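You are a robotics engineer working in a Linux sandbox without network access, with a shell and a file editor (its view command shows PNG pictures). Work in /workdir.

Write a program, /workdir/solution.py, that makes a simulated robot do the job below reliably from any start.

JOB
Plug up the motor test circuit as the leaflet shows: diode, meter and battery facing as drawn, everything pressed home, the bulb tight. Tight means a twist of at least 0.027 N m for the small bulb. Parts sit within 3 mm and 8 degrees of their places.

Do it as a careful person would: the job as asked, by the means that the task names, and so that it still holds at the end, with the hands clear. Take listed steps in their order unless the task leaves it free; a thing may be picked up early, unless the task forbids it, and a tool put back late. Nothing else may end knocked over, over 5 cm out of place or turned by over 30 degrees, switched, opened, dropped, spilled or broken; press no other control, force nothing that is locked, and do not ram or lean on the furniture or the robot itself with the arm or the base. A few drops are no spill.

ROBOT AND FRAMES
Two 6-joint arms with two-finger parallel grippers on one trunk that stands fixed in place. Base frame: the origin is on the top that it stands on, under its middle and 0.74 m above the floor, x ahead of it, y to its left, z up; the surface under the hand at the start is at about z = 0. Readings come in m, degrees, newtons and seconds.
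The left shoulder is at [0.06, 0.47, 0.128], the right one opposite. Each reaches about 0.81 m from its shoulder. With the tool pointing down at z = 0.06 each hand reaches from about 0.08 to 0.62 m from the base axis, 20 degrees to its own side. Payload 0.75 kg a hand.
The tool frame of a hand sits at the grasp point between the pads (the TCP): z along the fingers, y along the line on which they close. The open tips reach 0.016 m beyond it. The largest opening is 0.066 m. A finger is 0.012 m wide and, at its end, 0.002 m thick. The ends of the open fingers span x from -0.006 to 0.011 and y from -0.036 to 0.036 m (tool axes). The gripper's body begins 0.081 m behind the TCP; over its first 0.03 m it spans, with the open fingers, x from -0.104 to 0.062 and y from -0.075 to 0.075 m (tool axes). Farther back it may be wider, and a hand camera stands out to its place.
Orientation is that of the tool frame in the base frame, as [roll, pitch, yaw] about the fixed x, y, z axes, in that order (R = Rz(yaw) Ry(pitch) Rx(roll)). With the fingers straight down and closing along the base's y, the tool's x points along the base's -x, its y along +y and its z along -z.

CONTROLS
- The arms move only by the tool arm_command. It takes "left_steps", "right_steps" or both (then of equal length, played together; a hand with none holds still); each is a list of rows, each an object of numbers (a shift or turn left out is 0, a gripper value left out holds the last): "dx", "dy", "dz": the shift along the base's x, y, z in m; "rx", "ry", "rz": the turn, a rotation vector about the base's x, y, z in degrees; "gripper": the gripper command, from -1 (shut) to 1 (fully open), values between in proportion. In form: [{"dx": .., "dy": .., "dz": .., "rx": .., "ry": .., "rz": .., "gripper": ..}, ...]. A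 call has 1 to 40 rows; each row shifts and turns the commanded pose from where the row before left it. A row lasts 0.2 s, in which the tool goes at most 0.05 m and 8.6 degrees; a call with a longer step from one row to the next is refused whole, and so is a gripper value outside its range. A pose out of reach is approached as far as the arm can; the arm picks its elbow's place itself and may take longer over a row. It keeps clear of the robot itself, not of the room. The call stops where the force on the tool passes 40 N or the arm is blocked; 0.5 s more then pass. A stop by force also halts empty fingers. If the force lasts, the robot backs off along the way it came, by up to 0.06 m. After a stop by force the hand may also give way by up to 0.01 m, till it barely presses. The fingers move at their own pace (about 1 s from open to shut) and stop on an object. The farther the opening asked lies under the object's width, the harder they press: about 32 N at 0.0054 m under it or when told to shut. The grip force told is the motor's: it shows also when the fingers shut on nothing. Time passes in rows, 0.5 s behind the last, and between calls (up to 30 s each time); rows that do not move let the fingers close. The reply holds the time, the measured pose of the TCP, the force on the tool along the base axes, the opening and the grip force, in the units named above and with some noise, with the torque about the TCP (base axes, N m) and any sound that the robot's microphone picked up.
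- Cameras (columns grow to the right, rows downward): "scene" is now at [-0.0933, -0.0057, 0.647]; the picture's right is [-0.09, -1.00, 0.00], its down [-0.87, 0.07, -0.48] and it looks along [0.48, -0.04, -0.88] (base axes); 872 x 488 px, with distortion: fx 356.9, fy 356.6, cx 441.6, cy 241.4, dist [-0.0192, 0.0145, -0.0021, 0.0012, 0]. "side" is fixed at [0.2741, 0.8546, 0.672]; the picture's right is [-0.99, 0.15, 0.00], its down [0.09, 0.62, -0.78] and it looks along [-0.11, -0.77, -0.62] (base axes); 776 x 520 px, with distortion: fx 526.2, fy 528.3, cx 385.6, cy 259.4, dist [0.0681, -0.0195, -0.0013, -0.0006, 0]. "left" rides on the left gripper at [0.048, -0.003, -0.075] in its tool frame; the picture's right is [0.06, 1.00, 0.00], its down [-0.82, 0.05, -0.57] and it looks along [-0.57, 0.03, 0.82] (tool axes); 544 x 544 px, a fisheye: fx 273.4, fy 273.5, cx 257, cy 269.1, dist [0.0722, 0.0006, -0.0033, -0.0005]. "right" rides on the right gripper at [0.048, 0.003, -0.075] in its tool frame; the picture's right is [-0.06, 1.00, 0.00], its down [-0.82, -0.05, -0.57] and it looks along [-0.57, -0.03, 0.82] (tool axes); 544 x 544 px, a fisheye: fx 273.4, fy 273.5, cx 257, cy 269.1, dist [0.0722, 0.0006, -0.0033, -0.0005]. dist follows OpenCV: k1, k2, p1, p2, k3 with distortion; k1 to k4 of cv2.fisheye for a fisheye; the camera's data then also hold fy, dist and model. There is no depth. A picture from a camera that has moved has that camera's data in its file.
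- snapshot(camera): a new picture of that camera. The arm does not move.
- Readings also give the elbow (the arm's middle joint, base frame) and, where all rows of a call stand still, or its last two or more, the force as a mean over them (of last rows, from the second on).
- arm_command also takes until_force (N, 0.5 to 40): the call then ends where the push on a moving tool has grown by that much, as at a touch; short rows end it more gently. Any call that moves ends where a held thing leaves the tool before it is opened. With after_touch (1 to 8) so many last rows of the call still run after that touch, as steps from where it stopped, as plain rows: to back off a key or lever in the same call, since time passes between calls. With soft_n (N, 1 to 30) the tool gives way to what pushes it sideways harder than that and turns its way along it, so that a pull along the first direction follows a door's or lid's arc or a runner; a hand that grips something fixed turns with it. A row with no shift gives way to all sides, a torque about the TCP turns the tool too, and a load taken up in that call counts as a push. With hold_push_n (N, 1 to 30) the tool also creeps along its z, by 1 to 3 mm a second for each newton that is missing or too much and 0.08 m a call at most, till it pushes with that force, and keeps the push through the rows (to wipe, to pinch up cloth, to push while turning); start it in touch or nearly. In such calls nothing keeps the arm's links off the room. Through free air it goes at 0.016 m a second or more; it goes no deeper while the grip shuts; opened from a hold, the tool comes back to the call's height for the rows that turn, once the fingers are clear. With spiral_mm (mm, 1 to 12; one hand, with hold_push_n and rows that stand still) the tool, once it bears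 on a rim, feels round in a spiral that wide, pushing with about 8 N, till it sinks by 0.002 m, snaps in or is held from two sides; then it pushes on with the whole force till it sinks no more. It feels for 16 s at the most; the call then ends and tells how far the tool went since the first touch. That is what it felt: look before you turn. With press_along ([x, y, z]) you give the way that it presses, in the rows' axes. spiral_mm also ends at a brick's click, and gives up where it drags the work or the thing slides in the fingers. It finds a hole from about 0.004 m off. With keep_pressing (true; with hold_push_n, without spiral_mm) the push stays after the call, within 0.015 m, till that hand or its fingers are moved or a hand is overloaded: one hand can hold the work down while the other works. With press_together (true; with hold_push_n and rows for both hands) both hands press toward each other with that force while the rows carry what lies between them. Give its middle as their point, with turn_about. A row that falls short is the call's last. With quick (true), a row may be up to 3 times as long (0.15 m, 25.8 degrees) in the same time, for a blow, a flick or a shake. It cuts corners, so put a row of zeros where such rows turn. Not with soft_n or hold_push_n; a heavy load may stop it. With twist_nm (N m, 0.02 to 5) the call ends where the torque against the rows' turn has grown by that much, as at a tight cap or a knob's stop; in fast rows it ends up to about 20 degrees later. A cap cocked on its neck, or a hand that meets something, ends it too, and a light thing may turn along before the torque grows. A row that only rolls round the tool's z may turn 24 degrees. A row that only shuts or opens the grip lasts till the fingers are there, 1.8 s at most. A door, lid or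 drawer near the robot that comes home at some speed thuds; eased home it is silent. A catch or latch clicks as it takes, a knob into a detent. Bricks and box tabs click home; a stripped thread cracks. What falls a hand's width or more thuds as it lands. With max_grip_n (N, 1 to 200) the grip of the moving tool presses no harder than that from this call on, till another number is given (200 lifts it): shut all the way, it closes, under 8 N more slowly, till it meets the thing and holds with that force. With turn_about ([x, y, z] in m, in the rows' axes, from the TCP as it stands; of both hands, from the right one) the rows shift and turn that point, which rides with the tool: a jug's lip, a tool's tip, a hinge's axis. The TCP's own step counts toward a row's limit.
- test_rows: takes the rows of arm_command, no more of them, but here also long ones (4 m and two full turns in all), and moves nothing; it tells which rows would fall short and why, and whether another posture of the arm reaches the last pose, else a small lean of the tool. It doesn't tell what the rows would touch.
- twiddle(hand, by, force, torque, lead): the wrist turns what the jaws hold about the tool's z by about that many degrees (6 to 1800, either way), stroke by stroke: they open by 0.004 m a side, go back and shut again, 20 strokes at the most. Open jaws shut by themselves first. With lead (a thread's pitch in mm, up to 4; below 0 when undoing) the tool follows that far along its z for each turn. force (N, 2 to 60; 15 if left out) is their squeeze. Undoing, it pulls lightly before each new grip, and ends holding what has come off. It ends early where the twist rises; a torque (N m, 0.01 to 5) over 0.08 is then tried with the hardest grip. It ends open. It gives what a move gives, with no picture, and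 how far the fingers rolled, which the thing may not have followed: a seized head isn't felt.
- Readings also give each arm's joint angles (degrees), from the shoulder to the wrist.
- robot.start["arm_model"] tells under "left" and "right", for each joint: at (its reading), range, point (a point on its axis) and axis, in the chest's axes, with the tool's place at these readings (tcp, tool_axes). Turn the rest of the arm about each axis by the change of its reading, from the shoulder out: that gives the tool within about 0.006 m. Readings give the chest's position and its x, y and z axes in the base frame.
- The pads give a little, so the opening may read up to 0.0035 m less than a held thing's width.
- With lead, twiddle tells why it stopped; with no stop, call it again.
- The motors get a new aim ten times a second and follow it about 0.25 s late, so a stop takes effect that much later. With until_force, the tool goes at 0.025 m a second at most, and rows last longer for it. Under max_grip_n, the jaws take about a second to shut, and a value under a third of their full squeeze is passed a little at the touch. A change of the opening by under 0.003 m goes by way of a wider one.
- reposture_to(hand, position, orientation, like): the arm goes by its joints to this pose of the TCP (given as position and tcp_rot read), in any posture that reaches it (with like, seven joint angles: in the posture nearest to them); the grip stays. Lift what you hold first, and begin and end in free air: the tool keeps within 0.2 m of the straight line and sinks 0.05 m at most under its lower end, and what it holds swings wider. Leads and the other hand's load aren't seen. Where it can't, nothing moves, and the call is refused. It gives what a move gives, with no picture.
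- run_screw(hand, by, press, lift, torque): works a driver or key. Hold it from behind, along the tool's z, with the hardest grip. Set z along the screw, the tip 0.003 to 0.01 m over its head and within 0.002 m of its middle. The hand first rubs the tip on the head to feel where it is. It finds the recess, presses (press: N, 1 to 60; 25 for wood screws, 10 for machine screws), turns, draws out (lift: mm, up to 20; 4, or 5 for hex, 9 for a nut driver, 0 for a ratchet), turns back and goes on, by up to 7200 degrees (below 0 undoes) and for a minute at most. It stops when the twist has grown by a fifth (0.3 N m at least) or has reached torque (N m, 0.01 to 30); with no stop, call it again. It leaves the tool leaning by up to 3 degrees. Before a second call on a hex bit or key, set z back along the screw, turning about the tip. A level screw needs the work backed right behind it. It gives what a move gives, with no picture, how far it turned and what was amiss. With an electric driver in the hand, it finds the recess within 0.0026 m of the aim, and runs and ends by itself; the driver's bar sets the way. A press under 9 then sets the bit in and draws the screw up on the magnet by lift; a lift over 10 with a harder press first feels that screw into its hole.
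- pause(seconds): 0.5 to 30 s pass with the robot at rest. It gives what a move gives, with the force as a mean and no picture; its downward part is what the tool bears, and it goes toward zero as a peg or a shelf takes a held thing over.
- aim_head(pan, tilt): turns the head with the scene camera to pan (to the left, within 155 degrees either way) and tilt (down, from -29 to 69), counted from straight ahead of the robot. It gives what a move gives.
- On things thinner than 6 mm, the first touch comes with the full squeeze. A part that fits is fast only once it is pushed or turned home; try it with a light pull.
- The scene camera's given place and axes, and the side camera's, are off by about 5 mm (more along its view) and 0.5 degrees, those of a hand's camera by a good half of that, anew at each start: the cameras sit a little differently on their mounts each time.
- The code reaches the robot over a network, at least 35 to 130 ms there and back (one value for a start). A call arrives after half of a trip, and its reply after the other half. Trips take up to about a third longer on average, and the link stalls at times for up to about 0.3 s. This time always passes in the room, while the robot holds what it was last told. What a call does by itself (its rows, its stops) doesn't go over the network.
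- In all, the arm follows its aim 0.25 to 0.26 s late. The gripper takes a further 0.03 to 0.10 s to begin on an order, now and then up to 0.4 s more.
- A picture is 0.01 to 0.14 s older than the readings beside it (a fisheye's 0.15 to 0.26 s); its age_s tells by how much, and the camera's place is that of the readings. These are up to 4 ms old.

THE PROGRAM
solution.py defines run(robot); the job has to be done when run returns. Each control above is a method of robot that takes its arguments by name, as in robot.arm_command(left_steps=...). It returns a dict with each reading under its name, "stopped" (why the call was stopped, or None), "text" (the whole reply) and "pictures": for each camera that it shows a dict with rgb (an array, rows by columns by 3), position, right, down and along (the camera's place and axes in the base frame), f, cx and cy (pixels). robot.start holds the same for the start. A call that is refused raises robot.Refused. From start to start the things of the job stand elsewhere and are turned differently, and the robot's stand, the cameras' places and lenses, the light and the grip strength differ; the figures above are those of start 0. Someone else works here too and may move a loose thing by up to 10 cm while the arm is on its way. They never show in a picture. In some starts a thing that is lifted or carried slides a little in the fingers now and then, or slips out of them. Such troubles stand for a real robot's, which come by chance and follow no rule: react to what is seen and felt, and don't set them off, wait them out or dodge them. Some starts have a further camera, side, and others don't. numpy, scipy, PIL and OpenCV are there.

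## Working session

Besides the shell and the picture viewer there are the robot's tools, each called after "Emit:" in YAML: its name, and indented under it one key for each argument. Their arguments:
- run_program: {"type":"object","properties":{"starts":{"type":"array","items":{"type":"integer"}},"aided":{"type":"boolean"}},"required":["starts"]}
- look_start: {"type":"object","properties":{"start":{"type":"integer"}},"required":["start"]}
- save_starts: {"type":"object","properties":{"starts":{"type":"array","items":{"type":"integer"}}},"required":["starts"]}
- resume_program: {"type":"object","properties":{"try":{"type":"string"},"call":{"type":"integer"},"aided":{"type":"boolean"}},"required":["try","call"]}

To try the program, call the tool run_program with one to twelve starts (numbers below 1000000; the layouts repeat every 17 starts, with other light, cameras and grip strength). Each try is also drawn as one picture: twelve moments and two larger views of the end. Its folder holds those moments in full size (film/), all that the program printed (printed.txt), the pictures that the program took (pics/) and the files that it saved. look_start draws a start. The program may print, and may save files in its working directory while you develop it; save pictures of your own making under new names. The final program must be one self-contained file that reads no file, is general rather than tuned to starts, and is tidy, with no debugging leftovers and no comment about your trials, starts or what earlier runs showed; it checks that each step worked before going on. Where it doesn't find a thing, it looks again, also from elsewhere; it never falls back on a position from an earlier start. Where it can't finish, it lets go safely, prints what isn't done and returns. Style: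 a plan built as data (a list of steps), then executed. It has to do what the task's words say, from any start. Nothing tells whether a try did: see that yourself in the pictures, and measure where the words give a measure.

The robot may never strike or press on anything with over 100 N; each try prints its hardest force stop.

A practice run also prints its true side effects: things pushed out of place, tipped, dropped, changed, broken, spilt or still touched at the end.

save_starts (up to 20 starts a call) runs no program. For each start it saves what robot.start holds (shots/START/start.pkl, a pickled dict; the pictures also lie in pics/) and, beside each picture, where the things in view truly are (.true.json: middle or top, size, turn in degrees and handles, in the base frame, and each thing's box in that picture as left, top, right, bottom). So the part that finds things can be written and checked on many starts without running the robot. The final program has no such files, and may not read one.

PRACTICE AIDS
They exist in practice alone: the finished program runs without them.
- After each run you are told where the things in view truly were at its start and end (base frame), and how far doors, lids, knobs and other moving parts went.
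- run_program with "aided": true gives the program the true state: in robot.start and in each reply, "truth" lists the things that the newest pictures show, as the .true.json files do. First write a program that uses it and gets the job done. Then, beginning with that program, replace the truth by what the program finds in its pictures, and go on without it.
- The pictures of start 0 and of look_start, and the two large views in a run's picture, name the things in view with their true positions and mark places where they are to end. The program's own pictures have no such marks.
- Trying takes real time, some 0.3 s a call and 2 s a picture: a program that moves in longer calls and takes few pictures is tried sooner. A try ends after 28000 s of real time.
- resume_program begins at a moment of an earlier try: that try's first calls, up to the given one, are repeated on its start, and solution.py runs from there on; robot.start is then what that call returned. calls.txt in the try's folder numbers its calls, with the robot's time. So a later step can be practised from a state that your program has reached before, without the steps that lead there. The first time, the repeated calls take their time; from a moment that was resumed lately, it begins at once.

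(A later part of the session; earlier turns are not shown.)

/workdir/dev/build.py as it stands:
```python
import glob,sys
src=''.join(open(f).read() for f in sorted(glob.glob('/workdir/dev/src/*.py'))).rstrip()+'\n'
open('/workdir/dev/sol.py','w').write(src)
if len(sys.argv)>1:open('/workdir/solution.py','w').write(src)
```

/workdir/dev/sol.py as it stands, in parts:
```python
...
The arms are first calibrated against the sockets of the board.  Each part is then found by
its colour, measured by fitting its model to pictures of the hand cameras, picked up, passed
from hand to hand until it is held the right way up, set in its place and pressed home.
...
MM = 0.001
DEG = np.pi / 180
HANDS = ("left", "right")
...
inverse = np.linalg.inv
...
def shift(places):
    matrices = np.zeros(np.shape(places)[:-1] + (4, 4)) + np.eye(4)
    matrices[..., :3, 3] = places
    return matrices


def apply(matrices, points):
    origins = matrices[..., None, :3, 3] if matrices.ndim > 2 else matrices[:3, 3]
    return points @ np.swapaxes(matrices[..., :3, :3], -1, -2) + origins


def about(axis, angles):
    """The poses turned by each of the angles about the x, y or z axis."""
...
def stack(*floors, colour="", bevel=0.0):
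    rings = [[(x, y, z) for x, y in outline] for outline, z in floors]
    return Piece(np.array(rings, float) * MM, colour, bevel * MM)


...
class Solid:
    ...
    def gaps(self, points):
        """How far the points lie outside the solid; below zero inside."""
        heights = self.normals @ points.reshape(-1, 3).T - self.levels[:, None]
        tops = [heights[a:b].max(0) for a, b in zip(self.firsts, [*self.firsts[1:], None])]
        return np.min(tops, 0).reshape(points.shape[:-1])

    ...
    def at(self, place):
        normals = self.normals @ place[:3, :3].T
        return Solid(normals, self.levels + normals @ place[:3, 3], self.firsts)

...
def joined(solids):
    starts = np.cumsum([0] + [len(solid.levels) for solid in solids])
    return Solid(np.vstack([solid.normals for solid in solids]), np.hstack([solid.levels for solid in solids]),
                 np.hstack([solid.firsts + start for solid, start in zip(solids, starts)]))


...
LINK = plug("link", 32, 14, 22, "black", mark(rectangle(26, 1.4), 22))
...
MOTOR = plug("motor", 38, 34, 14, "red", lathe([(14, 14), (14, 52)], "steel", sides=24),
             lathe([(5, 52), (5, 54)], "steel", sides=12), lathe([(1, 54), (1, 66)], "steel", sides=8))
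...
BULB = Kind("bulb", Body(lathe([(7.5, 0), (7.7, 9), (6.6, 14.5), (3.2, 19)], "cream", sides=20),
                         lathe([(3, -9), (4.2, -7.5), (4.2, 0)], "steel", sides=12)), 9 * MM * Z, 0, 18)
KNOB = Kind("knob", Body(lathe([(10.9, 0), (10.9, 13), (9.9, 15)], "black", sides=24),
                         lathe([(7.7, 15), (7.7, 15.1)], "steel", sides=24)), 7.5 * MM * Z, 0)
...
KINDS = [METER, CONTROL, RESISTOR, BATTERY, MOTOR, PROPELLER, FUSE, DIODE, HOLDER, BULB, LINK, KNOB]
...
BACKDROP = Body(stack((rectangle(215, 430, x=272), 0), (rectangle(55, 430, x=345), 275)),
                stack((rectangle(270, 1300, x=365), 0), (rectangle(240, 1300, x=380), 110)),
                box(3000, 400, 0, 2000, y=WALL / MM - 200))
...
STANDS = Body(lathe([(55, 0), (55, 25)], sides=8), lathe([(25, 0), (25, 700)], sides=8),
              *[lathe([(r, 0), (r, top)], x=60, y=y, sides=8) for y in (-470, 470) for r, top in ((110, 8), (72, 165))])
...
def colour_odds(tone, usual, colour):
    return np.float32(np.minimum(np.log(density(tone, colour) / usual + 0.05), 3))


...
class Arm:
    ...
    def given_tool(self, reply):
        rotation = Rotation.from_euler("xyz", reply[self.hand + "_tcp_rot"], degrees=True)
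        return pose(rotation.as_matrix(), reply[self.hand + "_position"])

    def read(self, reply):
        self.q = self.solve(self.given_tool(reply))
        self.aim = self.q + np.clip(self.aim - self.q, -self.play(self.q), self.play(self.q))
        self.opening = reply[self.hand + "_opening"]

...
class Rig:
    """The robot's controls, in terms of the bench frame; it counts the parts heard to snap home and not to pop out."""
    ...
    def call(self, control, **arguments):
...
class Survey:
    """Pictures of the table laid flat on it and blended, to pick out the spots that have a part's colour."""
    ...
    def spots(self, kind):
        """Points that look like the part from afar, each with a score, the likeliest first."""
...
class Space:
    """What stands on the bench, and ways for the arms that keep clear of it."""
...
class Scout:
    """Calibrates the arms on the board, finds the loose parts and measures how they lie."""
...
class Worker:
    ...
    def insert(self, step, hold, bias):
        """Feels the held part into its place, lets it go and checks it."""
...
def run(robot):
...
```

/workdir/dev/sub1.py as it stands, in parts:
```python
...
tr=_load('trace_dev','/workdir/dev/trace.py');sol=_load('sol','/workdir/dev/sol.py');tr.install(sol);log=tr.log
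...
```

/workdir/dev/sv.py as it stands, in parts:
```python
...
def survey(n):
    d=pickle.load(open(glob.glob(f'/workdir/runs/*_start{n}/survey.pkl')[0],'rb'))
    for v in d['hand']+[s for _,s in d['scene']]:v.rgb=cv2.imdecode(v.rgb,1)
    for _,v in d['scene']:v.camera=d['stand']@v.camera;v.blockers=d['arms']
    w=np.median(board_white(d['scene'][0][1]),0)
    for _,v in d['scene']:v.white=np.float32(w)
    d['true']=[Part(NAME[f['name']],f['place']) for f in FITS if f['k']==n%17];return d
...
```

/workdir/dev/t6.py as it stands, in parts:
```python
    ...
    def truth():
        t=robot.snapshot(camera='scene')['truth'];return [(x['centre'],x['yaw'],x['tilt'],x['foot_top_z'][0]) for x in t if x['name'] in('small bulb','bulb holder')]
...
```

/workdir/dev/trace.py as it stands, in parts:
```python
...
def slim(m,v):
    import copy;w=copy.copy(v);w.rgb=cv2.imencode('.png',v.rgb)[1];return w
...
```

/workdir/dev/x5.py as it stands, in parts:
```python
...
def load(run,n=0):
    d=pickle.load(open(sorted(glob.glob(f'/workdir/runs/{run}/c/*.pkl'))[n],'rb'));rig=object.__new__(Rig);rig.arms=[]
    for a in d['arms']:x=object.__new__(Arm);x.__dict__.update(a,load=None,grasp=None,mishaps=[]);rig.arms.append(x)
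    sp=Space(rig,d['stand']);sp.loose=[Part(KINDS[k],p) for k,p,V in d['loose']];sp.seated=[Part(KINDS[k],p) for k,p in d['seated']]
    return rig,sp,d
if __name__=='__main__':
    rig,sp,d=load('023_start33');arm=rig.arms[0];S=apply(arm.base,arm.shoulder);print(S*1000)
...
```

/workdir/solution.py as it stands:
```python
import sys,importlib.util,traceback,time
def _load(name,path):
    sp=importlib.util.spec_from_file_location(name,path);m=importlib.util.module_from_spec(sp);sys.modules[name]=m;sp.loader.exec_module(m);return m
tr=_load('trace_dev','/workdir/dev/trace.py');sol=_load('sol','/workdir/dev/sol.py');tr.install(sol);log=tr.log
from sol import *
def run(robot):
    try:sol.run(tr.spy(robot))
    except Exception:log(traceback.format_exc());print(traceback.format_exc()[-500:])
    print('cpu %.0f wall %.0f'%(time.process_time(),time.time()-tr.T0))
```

View /workdir/v/a.png

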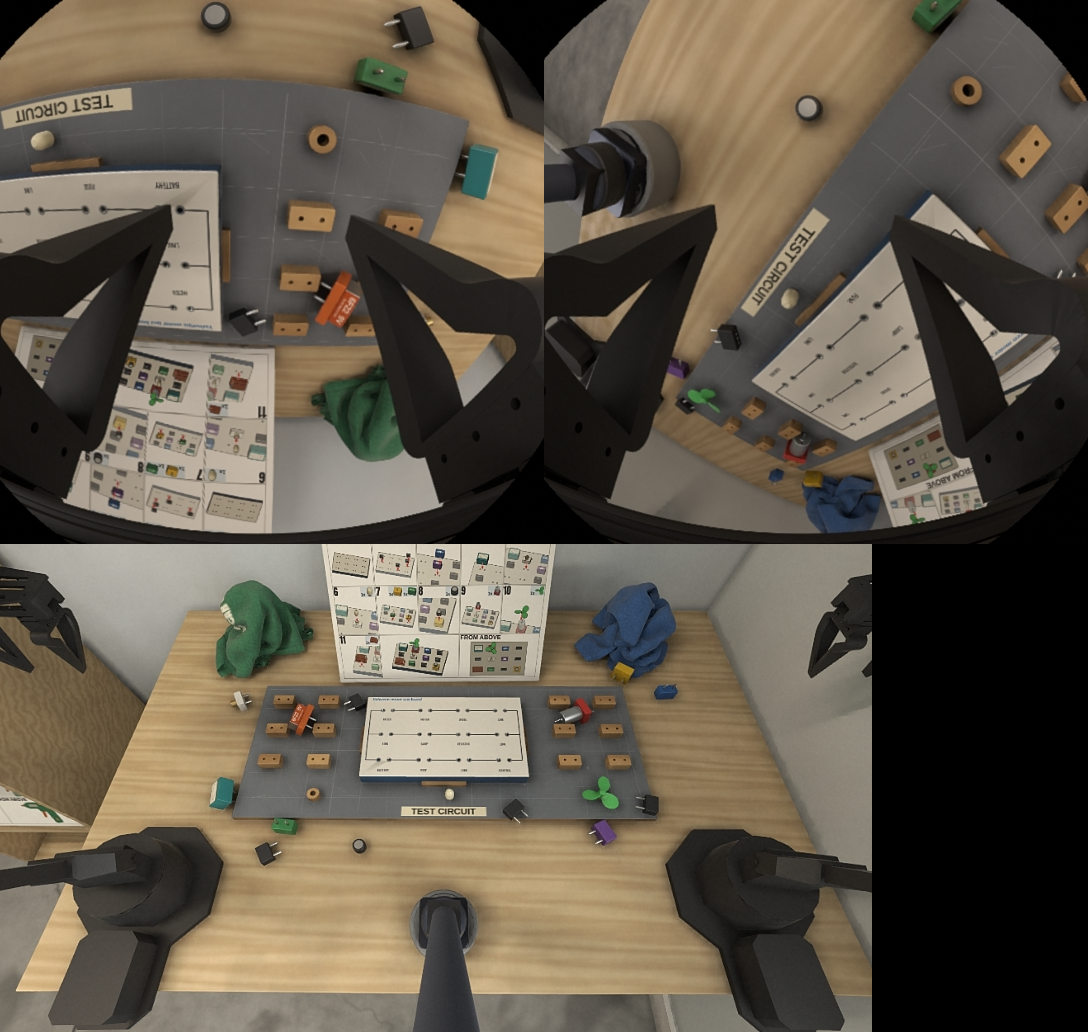

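```bash
cd /workdir/dev; ls; head -c 2500 evoff.py; echo; echo ----; head -c 2500 evbel.py; cat ../runs/025_start34/pics/029_left.json | head -c 900; head -20 ../runs/025_start34/calls.txt | cut -c1-150
```

```text
__pycache__
basic.py
bd0.py
boot.py
build.py
cal0.py
cal1.py
calls.py
cam0.py
crops.py
dbg.py
dec.py
dec2.py
drv.py
ds.py
ev1.py
evbel.py
evcal.py
evcal2.py
evcal3.py
evgrip.py
evoff.py
evpass.py
evplan.py
evreach.py
evsv.py
evsv2.py
full.py
head.txt
idle.py
ins.py
kin.py
pick.py
res.sh
res.tpl
resid.py
sag.py
sag2.py
sag3.py
sag4.py
sheet.py
slid.py
sol.py
src
src_old1
src_old2
src_old3
src_old4
src_old5
src_old6
stiff.py
sub1.py
sv.py
t1.py
t2.py
t3.py
t4.py
t5.py
t6.py
tips.py
trace.py
tru.py
x.py
x2.py
x3.py
x4.py
x5.py
import os;os.environ['OPENBLAS_NUM_THREADS']='1'
import sys,glob,pickle,time
sys.path.insert(0,'/workdir/dev')
import sol;from sol import *
sys.modules['sol']=sol
np.set_printoptions(suppress=True,linewidth=200,precision=1)
NAME={k.name:k for k in KINDS}
from multiprocessing import Pool
def one(run):
    arms=pickle.load(open(sorted(glob.glob(f'/workdir/runs/{run}/c/*.pkl'))[0],'rb'))['arms'];out=[]
    tr=open(f'/workdir/runs/{run}/trace.txt').read().split('\n')
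    for f in sorted(glob.glob(f'/workdir/runs/{run}/d/*_offer.pkl')):
        name,(own,view),place,old=pickle.load(open(f,'rb'));kind=NAME[name]
        for v in(own,view):v.rgb=cv2.imdecode(v.rgb,1)
        eye=min(arms,key=lambda a:np.abs(a['white']-own.white).sum())['eye'];tool=own.camera@inverse(eye)
        t=time.process_time();b=search_offered(kind,own,view,tool,place);a=np.degrees(angle(b.place,place));C=shift(kind.core)
        out.append((run,f[-13:-10],name,'turn %.0f'%a,'d %.1f'%(1000*distance(b.place@C,old@C)),'%.0f %.2f'%(b.score,b.share),'%.1fs'%(time.process_time()-t),a>3 or distance(b.place@C,old@C)>1e-3 or b.merit<270))
    return out
for o in Pool(2).imap(one,sys.argv[1:]):
    print(len(o))
    for x in o:
        if x[-1]:print(*x[:-1])

----
import sys,pickle,numpy as np,re,glob
out=[]
for run in sorted(glob.glob('/workdir/runs/02[235]_start*')):
    f=open(f'{run}/calls.pkl','rb');C=[]
    while True:
        try:C.append(pickle.load(f)[2])
        except EOFError:break
    C=[r for r in C if r.get('truth')];B=next(np.array(t['centre']) for r in C for t in r['truth'] if 'board' in t['name'])*[1,1,0]
    for l in open(f'{run}/trace.txt'):
        m=re.match(r'\s*\d+\s+([\d.]+)\s+search #(\d+) (.*) at \[(.*)\] tilt (\d+) score (\S+) share (\S+)',l)
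        if not m:continue
        t,n,name,p,sc,sh=float(m[1]),m[2],m[3],np.array(m[4].split(),float),float(m[6]),float(m[7])
        key={'bulb':'small bulb','knob':'knob','speed control':'speed'}.get(name,name)
        T=[x for r in C if abs(r['time']-t)<25 for x in r['truth'] if key in x['name'] and 'board' not in x['name']]
        d=min([np.linalg.norm((np.array(x['centre'])-B)[:2]*1000-p[:2]) for x in T]+[999])
        out.append((name,d<13,sc,sh,sc+250*sh,run[-11:],n,d,p))
pickle.dump(out,open('/workdir/data/bel.pkl','wb'))
for name in sorted({o[0] for o in out}):
    T=sorted([o for o in out if o[0]==name and o[1]],key=lambda o:o[4]);F=sorted([o for o in out if o[0]==name and not o[1]],key=lambda o:-o[4])
    print(name,len(T),len(F));print('   true ',*['%d/%.2f(%s:%s)'%(o[2],o[3],o[5].replace('_start','s')[-6:],o[6]) for o in T[:7]]);print('   false',*['%d/%.2f(%s:%s)'%(o[2],o[3],o[5].replace('_start','s')[-6:],o[6]) for o in F[:7]])
{"position": [0.1825, 0.1713, 0.2433], "right": [-0.0333, 0.9981, -0.0518], "down": [0.7894, 0.058, 0.6111], "along": [0.613, -0.0205, -0.7899], "f": 273.4, "cx": 257.0, "cy": 269.1, "fy": 273.5, "dist": [0.0722, 0.0006, -0.0033, -0.0005], "model": "fisheye", "age_s": 0.196}1 3.4 s arm_command
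2 6.3 s arm_command
3 7.4 s aim_head
4 7.5 s snapshot
5 11.4 s arm_command
6 11.4 s snapshot
7 14.7 s arm_command
8 14.8 s snapshot
9 17.9 s arm_command
10 17.9 s snapshot
11 21.4 s arm_command
12 21.5 s snapshot
13 25.2 s arm_command
14 25.2 s snapshot
15 28.2 s arm_command
16 28.2 s snapshot
17 30.4 s arm_command
18 30.5 s snapshot
19 32.3 s arm_command
20 32.4 s snapshot
```

```bash
cd /workdir/dev; sed -n 290,350p src/40_vision.py; cat src/55_calib.py | head -150
```

```text
            offsets += step[6:].reshape(-1, 2)
    if not outlines:
        return Fit(place)
    odds, found, length = np.sum([outline.support(place, offsets[i]) for i, outline in outlines], 0)
    strain = sum(np.sum((o * Patch.PITCH / p.view.slack) ** 2) for o, p in zip(offsets, patches))
    colours = quick_scores(body, patches, place[None, :3, :3], place[None, :3, 3], edges=False)[0, 0]
    return Fit(place, (odds - 2 * strain) / len(patches) + colours, found / max(length, 1))


def alike(kind, a, b, limit):
    """Whether two rotations differ by less than the limit, but for the part's symmetry."""
    if not kind.symmetry:
        return a[:3, 2] @ b[:3, 2] > np.cos(limit)
    return any(angle(a, b[:3, :3] @ turn(2 * np.pi * i / kind.symmetry * Z)) < limit for i in range(kind.symmetry))


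def floors_near(ground, point):
    """The heights of the surfaces that a part near this point may lie on."""
    spots = point * [1, 1, 0] + lattice([-0.015, 0, 0.015], [-0.015, 0, 0.015], [0])
    return {round(1 - ground.hits(spot + Z, spot[None]).min(), 3) for spot in spots}


def best_shifts(kind, patches, rotations, places, moves):
    scores = quick_scores(kind.body, patches, rotations, places, moves, stride=3)
    return rotations, places + moves[scores.argmax(1)], scores.max(1)


def distinct(kind, rotations, places, scores, count):
    starts = []
    for i in np.argsort(-scores):
        if not any(alike(kind, rotations[i], start, 24 * DEG) for start in starts):
            starts.append(pose(rotations[i], places[i]))
        if len(starts) == count:
            break
    return starts


def firmness(frame, shifts, turns):
    """The firmness of a belief with these spreads, in mm and degrees, along the axes of a frame."""
    axes = np.kron(np.eye(2), frame[:3, :3])
    return axes @ np.diag(1 / np.r_[np.multiply(shifts, MM), np.multiply(turns, DEG)] ** 2) @ axes.T


class Search:
    """The search for the pose of a part that lies on the ground near a point, in any attitude."""

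    def __init__(self, kind, views, point, ground):
        self.kind, self.point, self.ground = kind, point, ground.near(point, 0.08)
        self.patches = [Patch(view, point, kind.reach) for view in views]

    def resting_poses(self, steps):
        """For each way in which the part can lie flat: its rotation, best place and score."""
        kind, found = self.kind, []
        lowest = np.min(kind.body.corners @ kind.resting[:, 2].T, 0)
        for floor in floors_near(self.ground, self.point):
            places = np.c_[self.point[:2] - (kind.resting @ kind.core)[:, :2], floor - lowest]
            found.append(best_shifts(kind, self.patches, kind.resting, places, lattice(steps, steps, [0])))
        return [np.concatenate(column) for column in zip(*found)]

    def leaning_poses(self, steps):
        """The same for the likeliest of all other attitudes, round the spot that has most of the part's colour."""
# ---------------------------------------------------------------- calibration

RINGS = (SOCKETS.reshape(-1, 1, 3) + [9.5 * MM * Y, -9.5 * MM * Y]).reshape(-1, 3)
LANDMARKS = np.vstack([RINGS, (BLOCKS[:, None] + [9.5 * MM * Y, -9.5 * MM * Y]).reshape(-1, 3)])
# How far a camera may truly be from where the calibrated arm puts it.
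WOBBLE = np.r_[[0.5 * MM] * 3, [0.12 * DEG] * 3]


def level_grid(centre, half_length, half_width, pitch):
    """Points on a level rectangle: x along the rows and y along the columns."""
    xs, ys = (np.arange(-round(half / pitch), round(half / pitch) + 1) * pitch for half in (half_length, half_width))
    return lattice(xs, ys, [0]).reshape(len(xs), len(ys), 3) + centre


def drawing(points):
    """The print of the board and the holes of the blocks at these points, black being 1."""
    x, y = np.abs(points[..., 0]) / MM, np.abs(points[..., 1]) / MM
    row, socket = np.minimum(x, np.abs(x - 56)), np.abs(np.abs(y - 72) - 36)
    gaps = [np.hypot(row, socket - 9.5) - 4.1, np.maximum.reduce([row - 0.7, 9.5 - socket, y - 142]),
            np.maximum(np.abs(y - 142) - 0.7, x - 56),
            np.hypot(np.abs(np.abs(points[..., 0] / MM - 20) - 35) - 35, np.abs(np.abs(y - 275) - 45) - 9.5) - 2.2]
    return np.float32(np.clip(0.5 - np.min(gaps, 0), 0, 1))


def ink(view, points):
    """How much darker than its surroundings the picture is at each point of a level grid."""
    grey = np.float32(view.colours(points)[..., :2].mean(-1))
    size = 2 * round(6 * MM / np.linalg.norm(points[1, 0] - points[0, 0])) + 1
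    paper = cv2.morphologyEx(cv2.GaussianBlur(grey, (0, 0), 1), cv2.MORPH_CLOSE,
                             cv2.getStructuringElement(cv2.MORPH_ELLIPSE, (size, size)))
    return np.float32(np.clip((1 - grey / np.maximum(paper, 0.01)) / 0.3, 0, 1) * (paper > 0.45 * np.percentile(paper, 90)))


def best_match(image, pattern, method):
    """The shift of the pattern from the image's middle in rows and columns, and how well it matches there."""
    scores = cv2.matchTemplate(image, pattern, method)
    i, j = np.unravel_index(scores.argmax(), scores.shape)
    if not (0 < i < scores.shape[0] - 1 and 0 < j < scores.shape[1] - 1):
        return np.zeros(2), 0.0
    fine = [(a - c) / min(2 * (a - 2 * b + c), -1e-9) for a, b, c in (scores[i - 1:i + 2, j], scores[i, j - 1:j + 2])]
    return np.add([i, j], fine) - np.array(scores.shape) // 2, scores[i, j]


def find_board(view):
    """The bench frame, from a view with its camera in the robot's frame: a white oblong on a dark mat."""
    inside = np.abs(level_grid(0 * Z, 0.106, 0.166, 2 * MM)[..., :2]) < [0.09, 0.15]
    found = []
    for yaw in np.arange(-24, 25, 2) * DEG:
        frame = shift([0.33, 0, 0]) @ about(Z, yaw)
        points = apply(frame, level_grid(BOARD_TOP * Z, 0.34, 0.46, 2 * MM).reshape(-1, 3)).reshape(341, -1, 3)
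        move, score = best_match(np.float32(view.colours(points).min(-1)), np.float32(inside.all(-1)), cv2.TM_CCOEFF_NORMED)
        found.append((score, frame @ shift([*move * 2 * MM, 0])))
    score, frame = max(found, key=lambda item: item[0])
    return frame if score > 0.55 else None


def board_white(view):
    points = level_grid(BOARD_TOP * Z, 0.08, 0.14, 0.01).reshape(-1, 3)
    return sample(view.rgb, view.pixels(points[view.shows(points)]))


def spot_landmarks(view, reach):
    """The landmarks that the view shows within the reach of where they should be, and their pixels."""
    pitch, found = 0.5 * MM, []
    for point in LANDMARKS[np.linalg.norm(LANDMARKS - view.eye, axis=1) < 0.3]:
        half = 7 * MM if point[2] == RINGS[0, 2] else 5 * MM
        if view.shows(level_grid(point, half, half, half).reshape(-1, 3)).all():
            move, score = best_match(ink(view, level_grid(point, half + reach, half + reach, pitch)),
                                     drawing(level_grid(point, half, half, pitch)), cv2.TM_CCOEFF_NORMED)
            if score > 0.8:
                found.append(np.r_[point, view.pixels(point + [*move * pitch, 0])])
    found = np.reshape(found, (-1, 5))
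    return found[:, :3], found[:, 3:]


def registered(view, reaches, doubt):
    """The view with its camera put where the landmarks show it to be, and those landmarks."""
    better = view
    for reach in reaches:
        points, pixels = spot_landmarks(better, reach)

        def misses(vector):
            return np.r_[(view.pixels(points, view.camera @ nudge(vector)) - pixels).ravel() / 0.3, vector / doubt]
        better = placed(view, view.camera @ nudge(least_squares(misses, np.zeros(6), loss="soft_l1", x_scale=doubt).x))
    good = np.linalg.norm(better.pixels(points) - pixels, axis=1) < 1.0
    return better, points[good], pixels[good]


def roughly_registered(view):
    """The view with its camera shifted so that the print of the whole board falls into place."""
    seen, meant = ink(view, level_grid(BOARD_TOP * Z, 0.14, 0.2, MM)), drawing(level_grid(BOARD_TOP * Z, 0.09, 0.15, MM))
    move, _ = best_match(cv2.GaussianBlur(seen, (0, 0), 2.5), cv2.GaussianBlur(meant, (0, 0), 2.5), cv2.TM_CCORR)
    return placed(view, shift([*-move * MM, 0]) @ view.camera)


def spot_fingertips(arm, views):
    """The outer corners of the open fingertips in the tool's frame, and their pixels."""
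    view = placed(views[0], arm.eye)
    view.rgb = np.max([v.rgb for v in views], 0)
    points, pixels = [], []
    for side in (-1, 1):
        corner = TIP + TIP_WIDTH / 2 * X + side * arm.opening / 2 * Y
        grid = level_grid(corner, 9 * MM, 9 * MM, 0.2 * MM)[:, ::side]
        light = view.colours(grid).mean(-1) ** 2.2
        i, j = np.indices((41, 41)) - 20
        wedge = np.float32(np.clip(np.maximum(-j, i + 0.2 * j) / 2 + 0.5, 0, 1))
        move, score = best_match(np.float32(np.minimum(light, 0.5)), wedge, cv2.TM_CCOEFF_NORMED)
        if score > 0.8:
            points.append(corner)
            pixels.append(view.pixels(corner + 0.2 * MM * np.array([move[0], side * move[1], 0])))
    return np.reshape(points, (-1, 3)), np.reshape(pixels, (-1, 2))


class Calibration:
    """Fits an arm's stand, the offsets of its joints and the mount of its camera to what that sees."""
    DOUBT = np.r_[0.012, 0.012, 0.0015, [0.005] * 3, 0.04, 0.015, 0.015, [0.04] * 3, [3 * MM] * 3, [0.005] * 3]

    def __init__(self, arm, stand):
        self.arm, self.stand = arm, stand
        self.values, self.sightings = np.zeros(len(self.DOUBT)), []
        self.adopt(self.values)

    def adopt(self, values):
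        arm = self.arm
        arm.base = self.stand @ shift(arm.shoulder) @ nudge(values[:6]) @ shift(-arm.shoulder)
        arm.offsets, arm.eye = values[6:12], arm.mount @ nudge(values[12:])

    def add(self, q, view, points, pixels):
        """Takes in landmarks seen at these joint angles, or, with none, points of the hand itself."""
        if len(points):
            slopes = np.array([(view.pixels(points, view.camera @ nudge(step)) - view.pixels(points)).ravel()
                               for step in np.diag(WOBBLE * (q is not None))])
            weights = inverse(np.linalg.cholesky(slopes.T @ slopes + 0.4 ** 2 * np.eye(pixels.size)))
            self.sightings.append((q, view, points, pixels, weights))
            self.values = least_squares(self.misses, self.values, x_scale=self.DOUBT, method="lm", ftol=1e-3).x
            self.adopt(self.values)

    def misses(self, values):
        self.adopt(values)
        misses = [values / self.DOUBT]
        for q, view, points, pixels, weights in self.sightings:
            camera = self.arm.eye if q is None else self.arm.tool_at(q) @ self.arm.eye
            misses.append(weights @ (view.pixels(points, camera) - pixels).ravel())
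        return np.concatenate(misses)
```

```bash
cd /workdir/dev; cat > replay.py <<'E'
"""Rebuilds the first survey of recorded runs and pickles it with the truth."""
import os;os.environ['OPENBLAS_NUM_THREADS']='1'
import sys,pickle,glob,json
sys.path.insert(0,'/workdir/dev')
import sol,trace as tr
from sol import *
from multiprocessing import Pool
def pic(f):
    d=json.load(open(f[:-4]+'.json'));d['rgb']=cv2.imread(f)[:,:,::-1].copy();return d
class Replay:
    class Refused(Exception):pass
    def __init__(s,run):
        f=open(f'{run}/calls.pkl','rb');R=[]
        while True:
            try:R.append(pickle.load(f)[2])
            except EOFError:break
        s.R=R;it=iter(R);s.shots=[];last=None
        for l in open(f'{run}/calls.txt'):
            if 'snapshot' in l:s.shots.append(last)
            else:last=next(it,last)
        fs=[f for f in sorted(glob.glob(f'{run}/pics/*.png'),key=lambda f:int(f.split('/')[-1].split('_')[0])) if '/000_' not in f]
        s.shots=list(zip(s.shots,fs));s.i=0;s.start={'pictures':{}}
        for h in HANDS:
            r,f=next(x for x in s.shots if h in x[1].split('/')[-1]);s.start['pictures'][h]=pic(f)
            for k in('_position','_tcp_rot','_opening'):s.start[h+k]=r[h+k]
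    def arm_command(s,**k):return dict(s.shots[s.i][0],text='',stopped=None)
    aim_head=arm_command
    def snapshot(s,camera):
        f=s.shots[s.i][1];s.i+=1;assert camera in f.split('/')[-1],(camera,f);return {'pictures':{camera:pic(f)}}
def one(run):
    out='/workdir/data/sv/'+run.split('/')[-1]+'.pkl'
    if os.path.exists(out):return run
    try:
        rb=Replay(run);rig=Rig(rb);Rig.follow=lambda s,a,c:s.call('arm_command');Space.travel=lambda s,a,g:s.rig.call('arm_command');Space.park=lambda s,a:None
        a=rig.arms[0]
        old=Scout.overview
        def ov(s):
            for a in s.rig.arms:a.read(rb.shots[rb.i][0])
            return old(s)
        Scout.overview=ov;sc=Scout(rig);Scout.overview=old
        T={}
        for r in rb.R:
            if r['time']<100:
                for t in r.get('truth') or []:T.setdefault((t['name'],tuple(np.round(t['centre'],2))),t)
        pickle.dump(dict(views=[tr.slim(sol,v) for v in sc.survey.views],stand=sc.stand,truth=list(T.values())),open(out,'wb'));return run
    except Exception as e:return run,repr(e)
if __name__=='__main__':
    os.makedirs('/workdir/data/sv',exist_ok=True)
    for x in Pool(2,maxtasksperchild=1).imap(one,sorted(glob.glob('/workdir/runs/02[25]_start*'))):print(x)
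E
python3 build.py; time python3 replay.py; du -sh ../data/sv; df -h /workdir | tail -1
```

```text
/workdir/runs/022_start10
/workdir/runs/022_start11
/workdir/runs/022_start12
/workdir/runs/022_start13
/workdir/runs/022_start14
('/workdir/runs/022_start15', "IndexError('list index out of range')")
/workdir/runs/022_start16
/workdir/runs/022_start5
/workdir/runs/022_start6
/workdir/runs/022_start5
/workdir/runs/022_start7
/workdir/runs/022_start8
/workdir/runs/022_start9
/workdir/runs/025_start34
/workdir/runs/025_start35
/workdir/runs/025_start36
/workdir/runs/025_start37
/workdir/runs/025_start38
/workdir/runs/025_start41
/workdir/runs/025_start43
/workdir/runs/025_start44
/workdir/runs/025_start45
/workdir/runs/025_start47
/workdir/runs/025_start49
/workdir/runs/025_start50
208M	../data/sv
/dev/vda        252G   14G   68G  17% /
real	1m3.032s
user	1m48.347s
sys	0m7.761s
```

```bash
cd /workdir/dev; python3 - <<'E'
import pickle
d=pickle.load(open('/workdir/data/sv/025_start34.pkl','rb')) if 0 else None
E
cat > evsv3.py <<'E'
import os;os.environ['OPENBLAS_NUM_THREADS']='1'
import sys,pickle,glob,time
sys.path.insert(0,'/workdir/dev')
import sol
from sol import *
from multiprocessing import Pool
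KEY={'bulb':'small bulb','speed control':'speed control','knob':'knob'}
def load(f):
    d=pickle.load(open(f,'rb'))
    for v in d['views']:v.rgb=cv2.imdecode(v.rgb,1)
    return d
def truths(d,kind):
    out=[]
    for t in d['truth']:
        n=t['name'];
        if ('knob' in n)!=(kind is KNOB) or KEY.get(kind.name,kind.name) not in n or 'board' in n or (kind is BULB and 'holder' in n) or 'block' in n or 'leaflet' in n:continue
        p=apply(d['stand'],np.array(t['centre']))
        if not any(np.linalg.norm(p-q)<.012 for q,_ in out):out.append((p,t['tilt']))
    return out
def one(f):
    d=load(f);sv=Survey(d['views']);res={}
    furniture=joined([BACKDROP,STANDS.at(d['stand'])])
    known=[]
    for kind in KINDS:
        T=truths(d,kind);points,scores=sv.spots(kind)
        free=np.minimum(furniture.gaps(points),furniture.gaps(points*[1,1,0]+4*MM*Z))>4*MM
        for p,r in known:free&=np.linalg.norm((points-p)[:,:2],axis=1)>r
        points,scores=points[free],scores[free];o=[]
        for p,tilt in T:
            dd=np.linalg.norm((points-p)[:,:2],axis=1);i=np.flatnonzero(dd<.016)
            o.append('%d/%.2f t%d'%(i[0],scores[i[0]]/scores[0],tilt) if len(i) else 'NONE t%d'%tilt)
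        res[kind.name]=o;known+=[(p,kind.girth*.7) for p,_ in T]
    return f[-15:-4],res
if __name__=='__main__':
    R=Pool(2).map(one,sorted(glob.glob('/workdir/data/sv/*.pkl')))
    for k in KINDS:print(k.name,*['%s:%s;'%(n.split('start')[1],x) for n,r in R for x in r[k.name] if not x[0].isdigit() or int(x.split('/')[0])>(5 if k is LINK else 1) or k is KNOB],'n',sum(len(r[k.name]) for n,r in R))
E
time python3 evsv3.py
```

```text
meter 11:NONE t56; 11:NONE t90; 12:NONE t0; 16:NONE t0; 6:NONE t41; 6:NONE t41; 7:NONE t0; 9:NONE t0; 43:NONE t0; 45:NONE t0; 49:NONE t0; n 27
speed control 12:NONE t0; n 23
resistor 16:NONE t90; n 23
battery 14:NONE t97; 16:NONE t8; 37:NONE t97; n 23
motor 11:NONE t68; 5:NONE t95; 6:NONE t95; 7:NONE t95; 8:NONE t95; 9:NONE t90; 34:NONE t95; 35:NONE t95; 36:NONE t95; 37:NONE t90; 43:NONE t90; 44:NONE t98; 45:NONE t68; 47:NONE t95; 49:NONE t95; 50:NONE t95; n 23
propeller 14:NONE t0; 49:NONE t0; n 23
fuse 14:NONE t90; 16:NONE t90; n 23
diode 10:NONE t90; 14:NONE t90; 7:NONE t90; 44:NONE t90; n 23
bulb holder 11:2/0.86 t90; 12:5/0.49 t90; 16:NONE t90; 6:3/0.84 t90; 36:17/0.24 t180; 37:2/0.78 t90; 38:2/0.64 t90; 41:2/0.64 t90; n 23
bulb n 23
link 10:7/0.68 t90; 10:12/0.62 t1; 11:NONE t90; 12:NONE t90; 13:NONE t90; 14:NONE t180; 14:12/0.69 t1; 16:12/0.41 t90; 16:NONE t90; 5:NONE t90; 6:NONE t90; 7:NONE t0; 8:6/0.73 t90; 9:17/0.33 t90; 34:NONE t90; 35:8/0.58 t1; 37:NONE t90; 37:NONE t90; 38:8/0.61 t1; 41:NONE t90; 43:6/0.58 t90; 44:14/0.62 t1; 45:9/0.55 t90; 45:NONE t90; 47:NONE t90; 49:NONE t90; 49:6/0.58 t1; 50:NONE t90; 50:NONE t90; n 92
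knob 10:21/0.46 t0; 11:30/0.31 t0; 12:22/0.30 t0; 13:2/0.97 t90; 14:NONE t0; 16:22/0.31 t0; 5:9/0.77 t0; 6:NONE t0; 7:NONE t0; 8:13/0.47 t0; 9:20/0.44 t0; 34:24/0.40 t0; 35:4/0.71 t0; 36:NONE t0; 37:7/0.91 t87; 38:12/0.51 t0; 41:9/0.54 t0; 43:23/0.40 t0; 44:3/0.88 t0; 45:26/0.30 t0; 47:4/0.88 t90; 49:NONE t0; 50:24/0.39 t0; n 23
real	0m14.998s
user	0m23.813s
sys	0m3.953s
```

```bash
cd /workdir/dev; python3 - <<'E'
import re
s=open('evsv3.py').read()
s=s.replace("    out=[]\n    for t in d['truth']:","    out=[];B=next(t for t in d['truth'] if 'board' in t['name']);F=inverse(shift(np.array(B['centre'])*[1,1,0])@about(Z,(B['yaw']+90)*DEG))\n    for t in d['truth']:").replace("apply(d['stand'],np.array(t['centre']))","apply(F,np.array(t['centre']))").replace("dd<.016","dd<(.035 if kind is MOTOR else .02)").replace("'NONE t%d'%tilt","'NONE t%d (%d,%d)'%(tilt,p[0]*1000,p[1]*1000)")
open('evsv3.py','w').write(s)
E
python3 evsv3.py; python3 -c "
import sys;sys.path.insert(0,'.')
import sol,pickle
d=pickle.load(open('/workdir/data/sv/025_start34.pkl','rb'))
for t in d['truth']:print(t['name'],t['centre'],t['yaw'],t['tilt'])"
```

```text
meter 11:NONE t56 (45,418); 11:NONE t90 (92,478); 6:NONE t41 (-79,410); 6:NONE t41 (-52,413); n 27
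speed control n 23
resistor n 23
battery 14:NONE t97 (155,226); n 23
motor n 23
propeller n 23
fuse n 23
diode 10:NONE t90 (159,-110); 44:NONE t90 (159,-110); n 23
bulb holder 11:2/0.86 t90; 12:3/0.54 t90; 6:3/0.84 t90; 36:17/0.24 t180; 38:2/0.64 t90; 41:2/0.64 t90; n 23
bulb n 23
link 10:7/0.68 t90; 10:12/0.62 t1; 11:12/0.45 t90; 12:NONE t90 (-153,-8); 14:NONE t180 (163,0); 14:12/0.69 t1; 16:14/0.41 t90; 5:NONE t90 (-142,31); 7:NONE t0 (27,-324); 8:6/0.73 t90; 9:17/0.33 t90; 35:8/0.58 t1; 37:NONE t90 (94,-386); 38:8/0.61 t1; 41:NONE t90 (-150,30); 43:7/0.58 t90; 44:14/0.62 t1; 45:8/0.55 t90; n 92
knob 10:7/0.81 t0; 11:26/0.35 t0; 12:21/0.30 t0; 13:3/0.87 t90; 14:20/0.45 t0; 16:24/0.36 t0; 5:9/0.77 t0; 6:29/0.38 t0; 7:9/0.58 t0; 8:13/0.47 t0; 9:19/0.44 t0; 34:24/0.40 t0; 35:4/0.71 t0; 36:11/0.52 t0; 37:6/0.91 t87; 38:12/0.51 t0; 41:9/0.54 t0; 43:23/0.36 t0; 44:3/0.88 t0; 45:24/0.43 t0; 47:5/0.88 t90; 49:1/0.76 t0; 50:22/0.39 t0; n 23
link plug [0.12, 0.292, 0.007] -149.0 90
current meter [0.223, 0.389, 0.015] 9.0 41
bulb holder [0.441, 0.416, 0.01] -153.0 90
link plug [0.426, 0.18, 0.019] -147.0 90
fuse plug [0.164, 0.273, 0.018] 84.0 180
battery plug [0.379, 0.271, 0.029] -12.0 60
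diode plug [0.465, -0.458, 0.018] 93.0 180
link plug [0.189, -0.125, 0.019] 131.0 90
resistor plug [0.152, -0.266, 0.01] -154.0 90
motor plug [0.394, -0.251, 0.028] 22.0 95
link plug [0.205, -0.353, 0.019] -14.0 90
speed control [0.512, -0.375, 0.015] -127.0 90
small bulb [0.219, -0.01, 0.026] -97.0 0
control knob [0.131, 0.142, 0.008] -17.0 0
test propeller [0.224, -0.27, 0.027] -90.0 0
motor test board [0.34, 0.0, 0.024] -90.0 0Traceback (most recent call last):
  File "<string>", line 5, in <module>
    for t in d['truth']:print(t['name'],t['centre'],t['yaw'],t['tilt'])
                                                    ~^^^^^^^
KeyError: 'yaw'
```

```bash
cd /workdir/dev; cat > x6.py <<'E'
from evsv3 import *
def crop(a):
    run,name,xy=a;d=load(glob.glob(f'/workdir/data/sv/*start{run}.pkl')[0]);sv=Survey(d['views'])
    p=np.array(xy)*MM if xy else truths(d,KNOB)[0][0][:2]
    i,j=np.unravel_index(np.linalg.norm(sv.points[...,:2]-p,axis=-1).argmin(),sv.seen.shape);t=sv.tone[i-25:i+25,j-25:j+25]
    g=np.exp(t[...,2])*3/(1+np.exp(t[...,0])+np.exp(t[...,1]));im=np.stack([g*np.exp(t[...,1]),g,g*np.exp(t[...,0])],-1)-.07
    im=cv2.resize(np.uint8(np.clip(im*230,0,255)),(190,190),interpolation=cv2.INTER_CUBIC);cv2.putText(im,f'{run} {name}',(2,12),0,.45,(0,0,255));return im
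A=[(r,'knob',None) for r in(11,12,14,16,6,9,34,43,45,50,13,36,35,44,49,7)]+[(12,'link',(-153,-8)),(14,'link',(163,0)),(5,'link',(-142,31)),(7,'link',(27,-324)),(37,'link',(94,-386)),(41,'link',(-150,30)),(14,'bat',(155,226)),(44,'diode',(159,-110))]
I=Pool(2).map(crop,A);cv2.imwrite('/workdir/v/a.png',np.vstack([np.hstack(I[k:k+8]) for k in(0,8,16)]))
E
python3 x6.py
```

```text
(no output)
```

View /workdir/v/a.png

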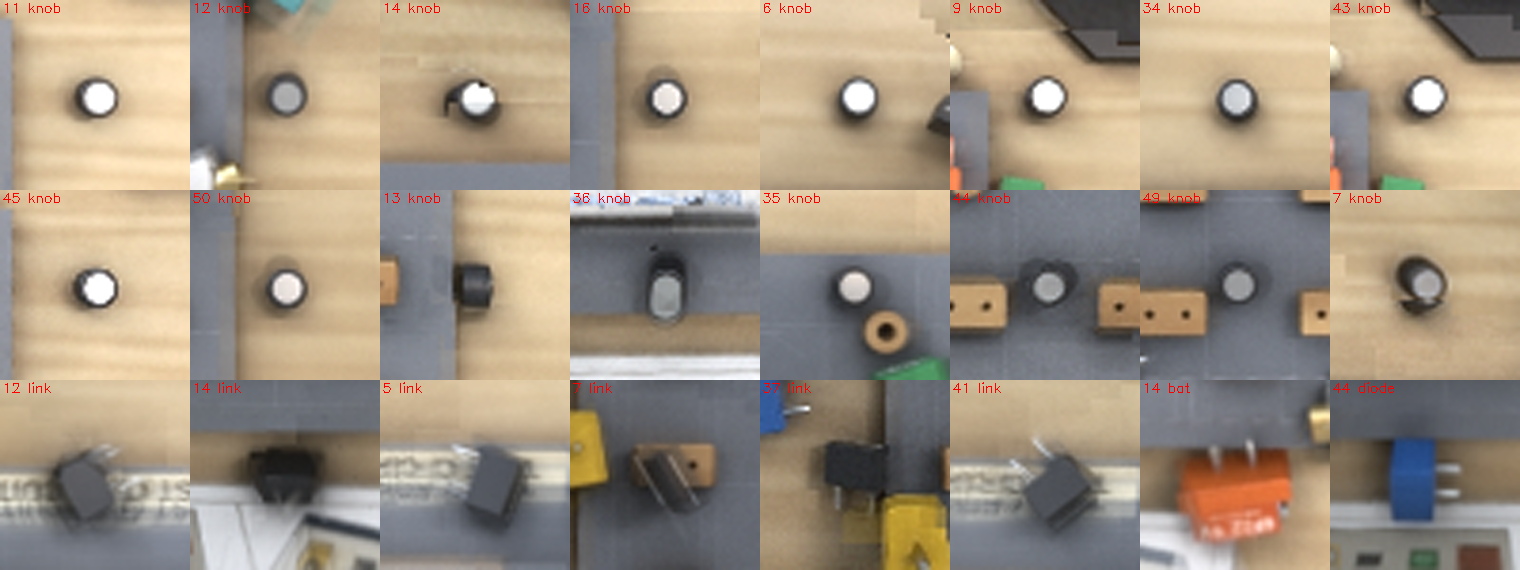

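```bash
cd /workdir/dev; grep -n "leads diode\|search.*diode" ../runs/025_start44/trace.txt | head -4| cut -c1-200; grep -n "leads link\|search.*link" ../runs/025_start41/trace.txt | cut -c1-200 | head -30; cat > x7.py <<'E'
from evsv3 import *
def prep(f):
    d=load(f);sv=Survey(d['views']);sv.views=None
    return f[-15:-4].split('start')[1],sv,{k.name:truths(d,k) for k in KINDS},d['stand']
if __name__=='__main__':
    pickle.dump(Pool(2).map(prep,sorted(glob.glob('/workdir/data/sv/*.pkl'))),open('/workdir/data/svs.pkl','wb'))
E
python3 x7.py; ls -la ../data/svs.pkl
```

```text
85: 88 150.4  leads diode 8 (80,86):-103 (184,-430):-116 (172,-388):-119 (224,-372):-122 (216,-328):-129 (-92,134):-149 cpu 3.3
90: 94 166.4  search #8 diode at [89.2 81.6 54. ] tilt 90 score -108 share 0.39 cpu 1.6
94: 99 174.9  search #9 diode at [ 196.9 -436.5   18. ] tilt 90 score -67 share 0.30 cpu 1.0
98:104 181.9  search #10 diode at [ 184.4 -395.9   11.2] tilt 180 score -66 share 0.30 cpu 1.3
104:108 197.6  leads link 20 (-134,44):210 (90,264):173 (34,-320):172 (38,-348):147 (-202,-328):132 (2,262):8 cpu 7.9
108:113 212.9  search #12 link at [-144.6   34.4   19. ] tilt 90 score 181 share 0.78 cpu 1.0
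113:118 221.0  search #14 link at [ 88.4 278.4  19. ] tilt 90 score 140 share 0.64 cpu 1.4
118:123 231.5  search #16 link at [  28.1 -324.1   37.2] tilt 0 score 83 share 0.90 cpu 1.3
123:128 239.4  search #18 link at [  35.6 -346.6   27.4] tilt 109 score -31 share 0.22 cpu 1.2
128:133 249.4  search #20 link at [-200.6 -325.2   24.8] tilt 1 score 239 share 0.96 cpu 1.0
134:138 260.6  search #22 link at [-208.   272.9   11.1] tilt 180 score -67 share 0.28 cpu 1.0
-rw-r--r-- 1 agent agent 213214355 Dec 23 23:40 ../data/svs.pkl
```

```bash
cd /workdir/dev; cat > x8.py <<'E'
from evsv3 import *
D=pickle.load(open('/workdir/data/svs.pkl','rb'))
def spots(self,kind,V):
    odds = colour_odds(self.tone, self.usual, kind.colour)
    odds = cv2.GaussianBlur(np.float32(np.maximum(odds + 1, 0) * self.seen), (0, 0), 1)
    filled = cv2.morphologyEx(odds, cv2.MORPH_CLOSE, np.ones((5, 5)))
    span = round((2 * kind.body.radius + 25 * MM) / self.PITCH)
    large = np.maximum(*[cv2.morphologyEx(filled, cv2.MORPH_OPEN, np.ones(bar)) for bar in ((1, span), (span, 1))])
    x=np.maximum(odds - large, 0)
    if V==1:x=cv2.morphologyEx(x,cv2.MORPH_CLOSE,cv2.getStructuringElement(cv2.MORPH_ELLIPSE,(11,11)))
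    if V==2 and kind is KNOB:
        k=np.float32(np.abs(np.hypot(*(np.indices((15,15))-7))*2-9.5)<1.5);x=np.maximum(cv2.filter2D(x,-1,k/k.sum()),cv2.GaussianBlur(x,(0,0),2.5))
        scores=x
    else:scores = cv2.GaussianBlur(x, (0, 0), 0.3 * kind.girth / self.PITCH)
    peaks = (scores >= cv2.dilate(scores, np.ones((11, 11)))) & (scores > 0.05)
    order = np.argsort(-scores[peaks])
    return self.points[peaks][order], scores[peaks][order]
for V in(0,1,2):
    res={k.name:[] for k in KINDS}
    for run,sv,TT,stand in D:
        furniture=joined([BACKDROP,STANDS.at(stand)]);known=[]
        for kind in KINDS:
            T=TT[kind.name];points,scores=spots(sv,kind,V)
            free=np.minimum(furniture.gaps(points)-4*MM,furniture.gaps(points*[1,1,0]+4*MM*Z)+3*MM)>0
            for p,r in known:free&=np.linalg.norm((points-p)[:,:2],axis=1)>r
            points,scores=points[free],scores[free]
            for p,tilt in T:
                dd=np.linalg.norm((points-p)[:,:2],axis=1);i=np.flatnonzero(dd<(.035 if kind is MOTOR else .02))
                res[kind.name].append((run,i[0] if len(i) else 99,dd[i[0]]*1000 if len(i) else 0))
            known+=[(p,kind.girth*.7) for p,_ in T]
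    print('V',V)
    for k,r in res.items():
        o=['%s:%d(%d)'%x for x in r if x[1]>(5 if k=='link' else 2)]
        if o:print(' ',k,*o)
E
python3 x8.py
```

```text
V 0
  meter 11:99(0) 11:99(0) 6:99(0) 6:99(0)
  battery 14:99(0)
  bulb holder 12:3(15) 6:3(4) 36:17(7)
  link 10:7(1) 10:12(3) 11:12(14) 12:99(0) 14:13(5) 16:14(17) 5:99(0) 7:99(0) 8:6(13) 9:17(7) 35:8(2) 37:99(0) 38:8(1) 41:99(0) 43:7(4) 44:14(1) 45:8(9)
  knob 10:7(15) 11:27(9) 12:21(7) 13:3(2) 14:21(10) 16:24(6) 5:9(10) 6:29(8) 7:9(10) 8:13(6) 9:19(8) 34:24(7) 35:4(12) 36:11(17) 37:6(3) 38:12(9) 41:9(9) 43:23(8) 44:3(15) 45:24(7) 47:5(2) 50:23(6)
V 1
  meter 11:99(0) 11:99(0) 6:99(0) 6:99(0)
  bulb holder 36:9(3)
  link 10:8(3) 11:12(14) 13:6(8) 13:99(0) 14:8(3) 16:11(14) 5:99(0) 7:99(0) 9:17(7) 36:8(2) 37:99(0) 38:6(6) 41:99(0) 41:99(0) 43:6(4) 44:6(6) 45:6(10) 47:99(0)
  knob 11:22(7) 12:12(4) 14:12(5) 16:14(4) 5:4(8) 6:19(6) 7:5(8) 8:7(2) 9:19(7) 34:12(3) 36:11(13) 38:7(7) 41:5(7) 43:20(5) 45:14(3) 50:15(4)
V 2
  meter 11:99(0) 11:99(0) 6:99(0) 6:99(0)
  battery 14:99(0)
  bulb holder 12:3(15) 6:3(4) 36:17(7)
  link 10:7(1) 10:12(3) 11:12(14) 12:99(0) 14:13(5) 16:14(17) 5:99(0) 7:99(0) 8:6(13) 9:17(7) 35:8(2) 37:99(0) 38:8(1) 41:99(0) 43:7(4) 44:14(1) 45:8(9)
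  knob 10:7(15) 11:23(1) 12:12(0) 13:3(4) 14:14(2) 16:14(1) 5:9(10) 6:22(1) 7:9(12) 8:9(1) 9:18(0) 34:14(1) 35:4(12) 36:11(17) 37:6(3) 38:8(1) 41:6(1) 43:20(0) 44:3(15) 45:15(1) 47:4(2) 50:11(0)
```

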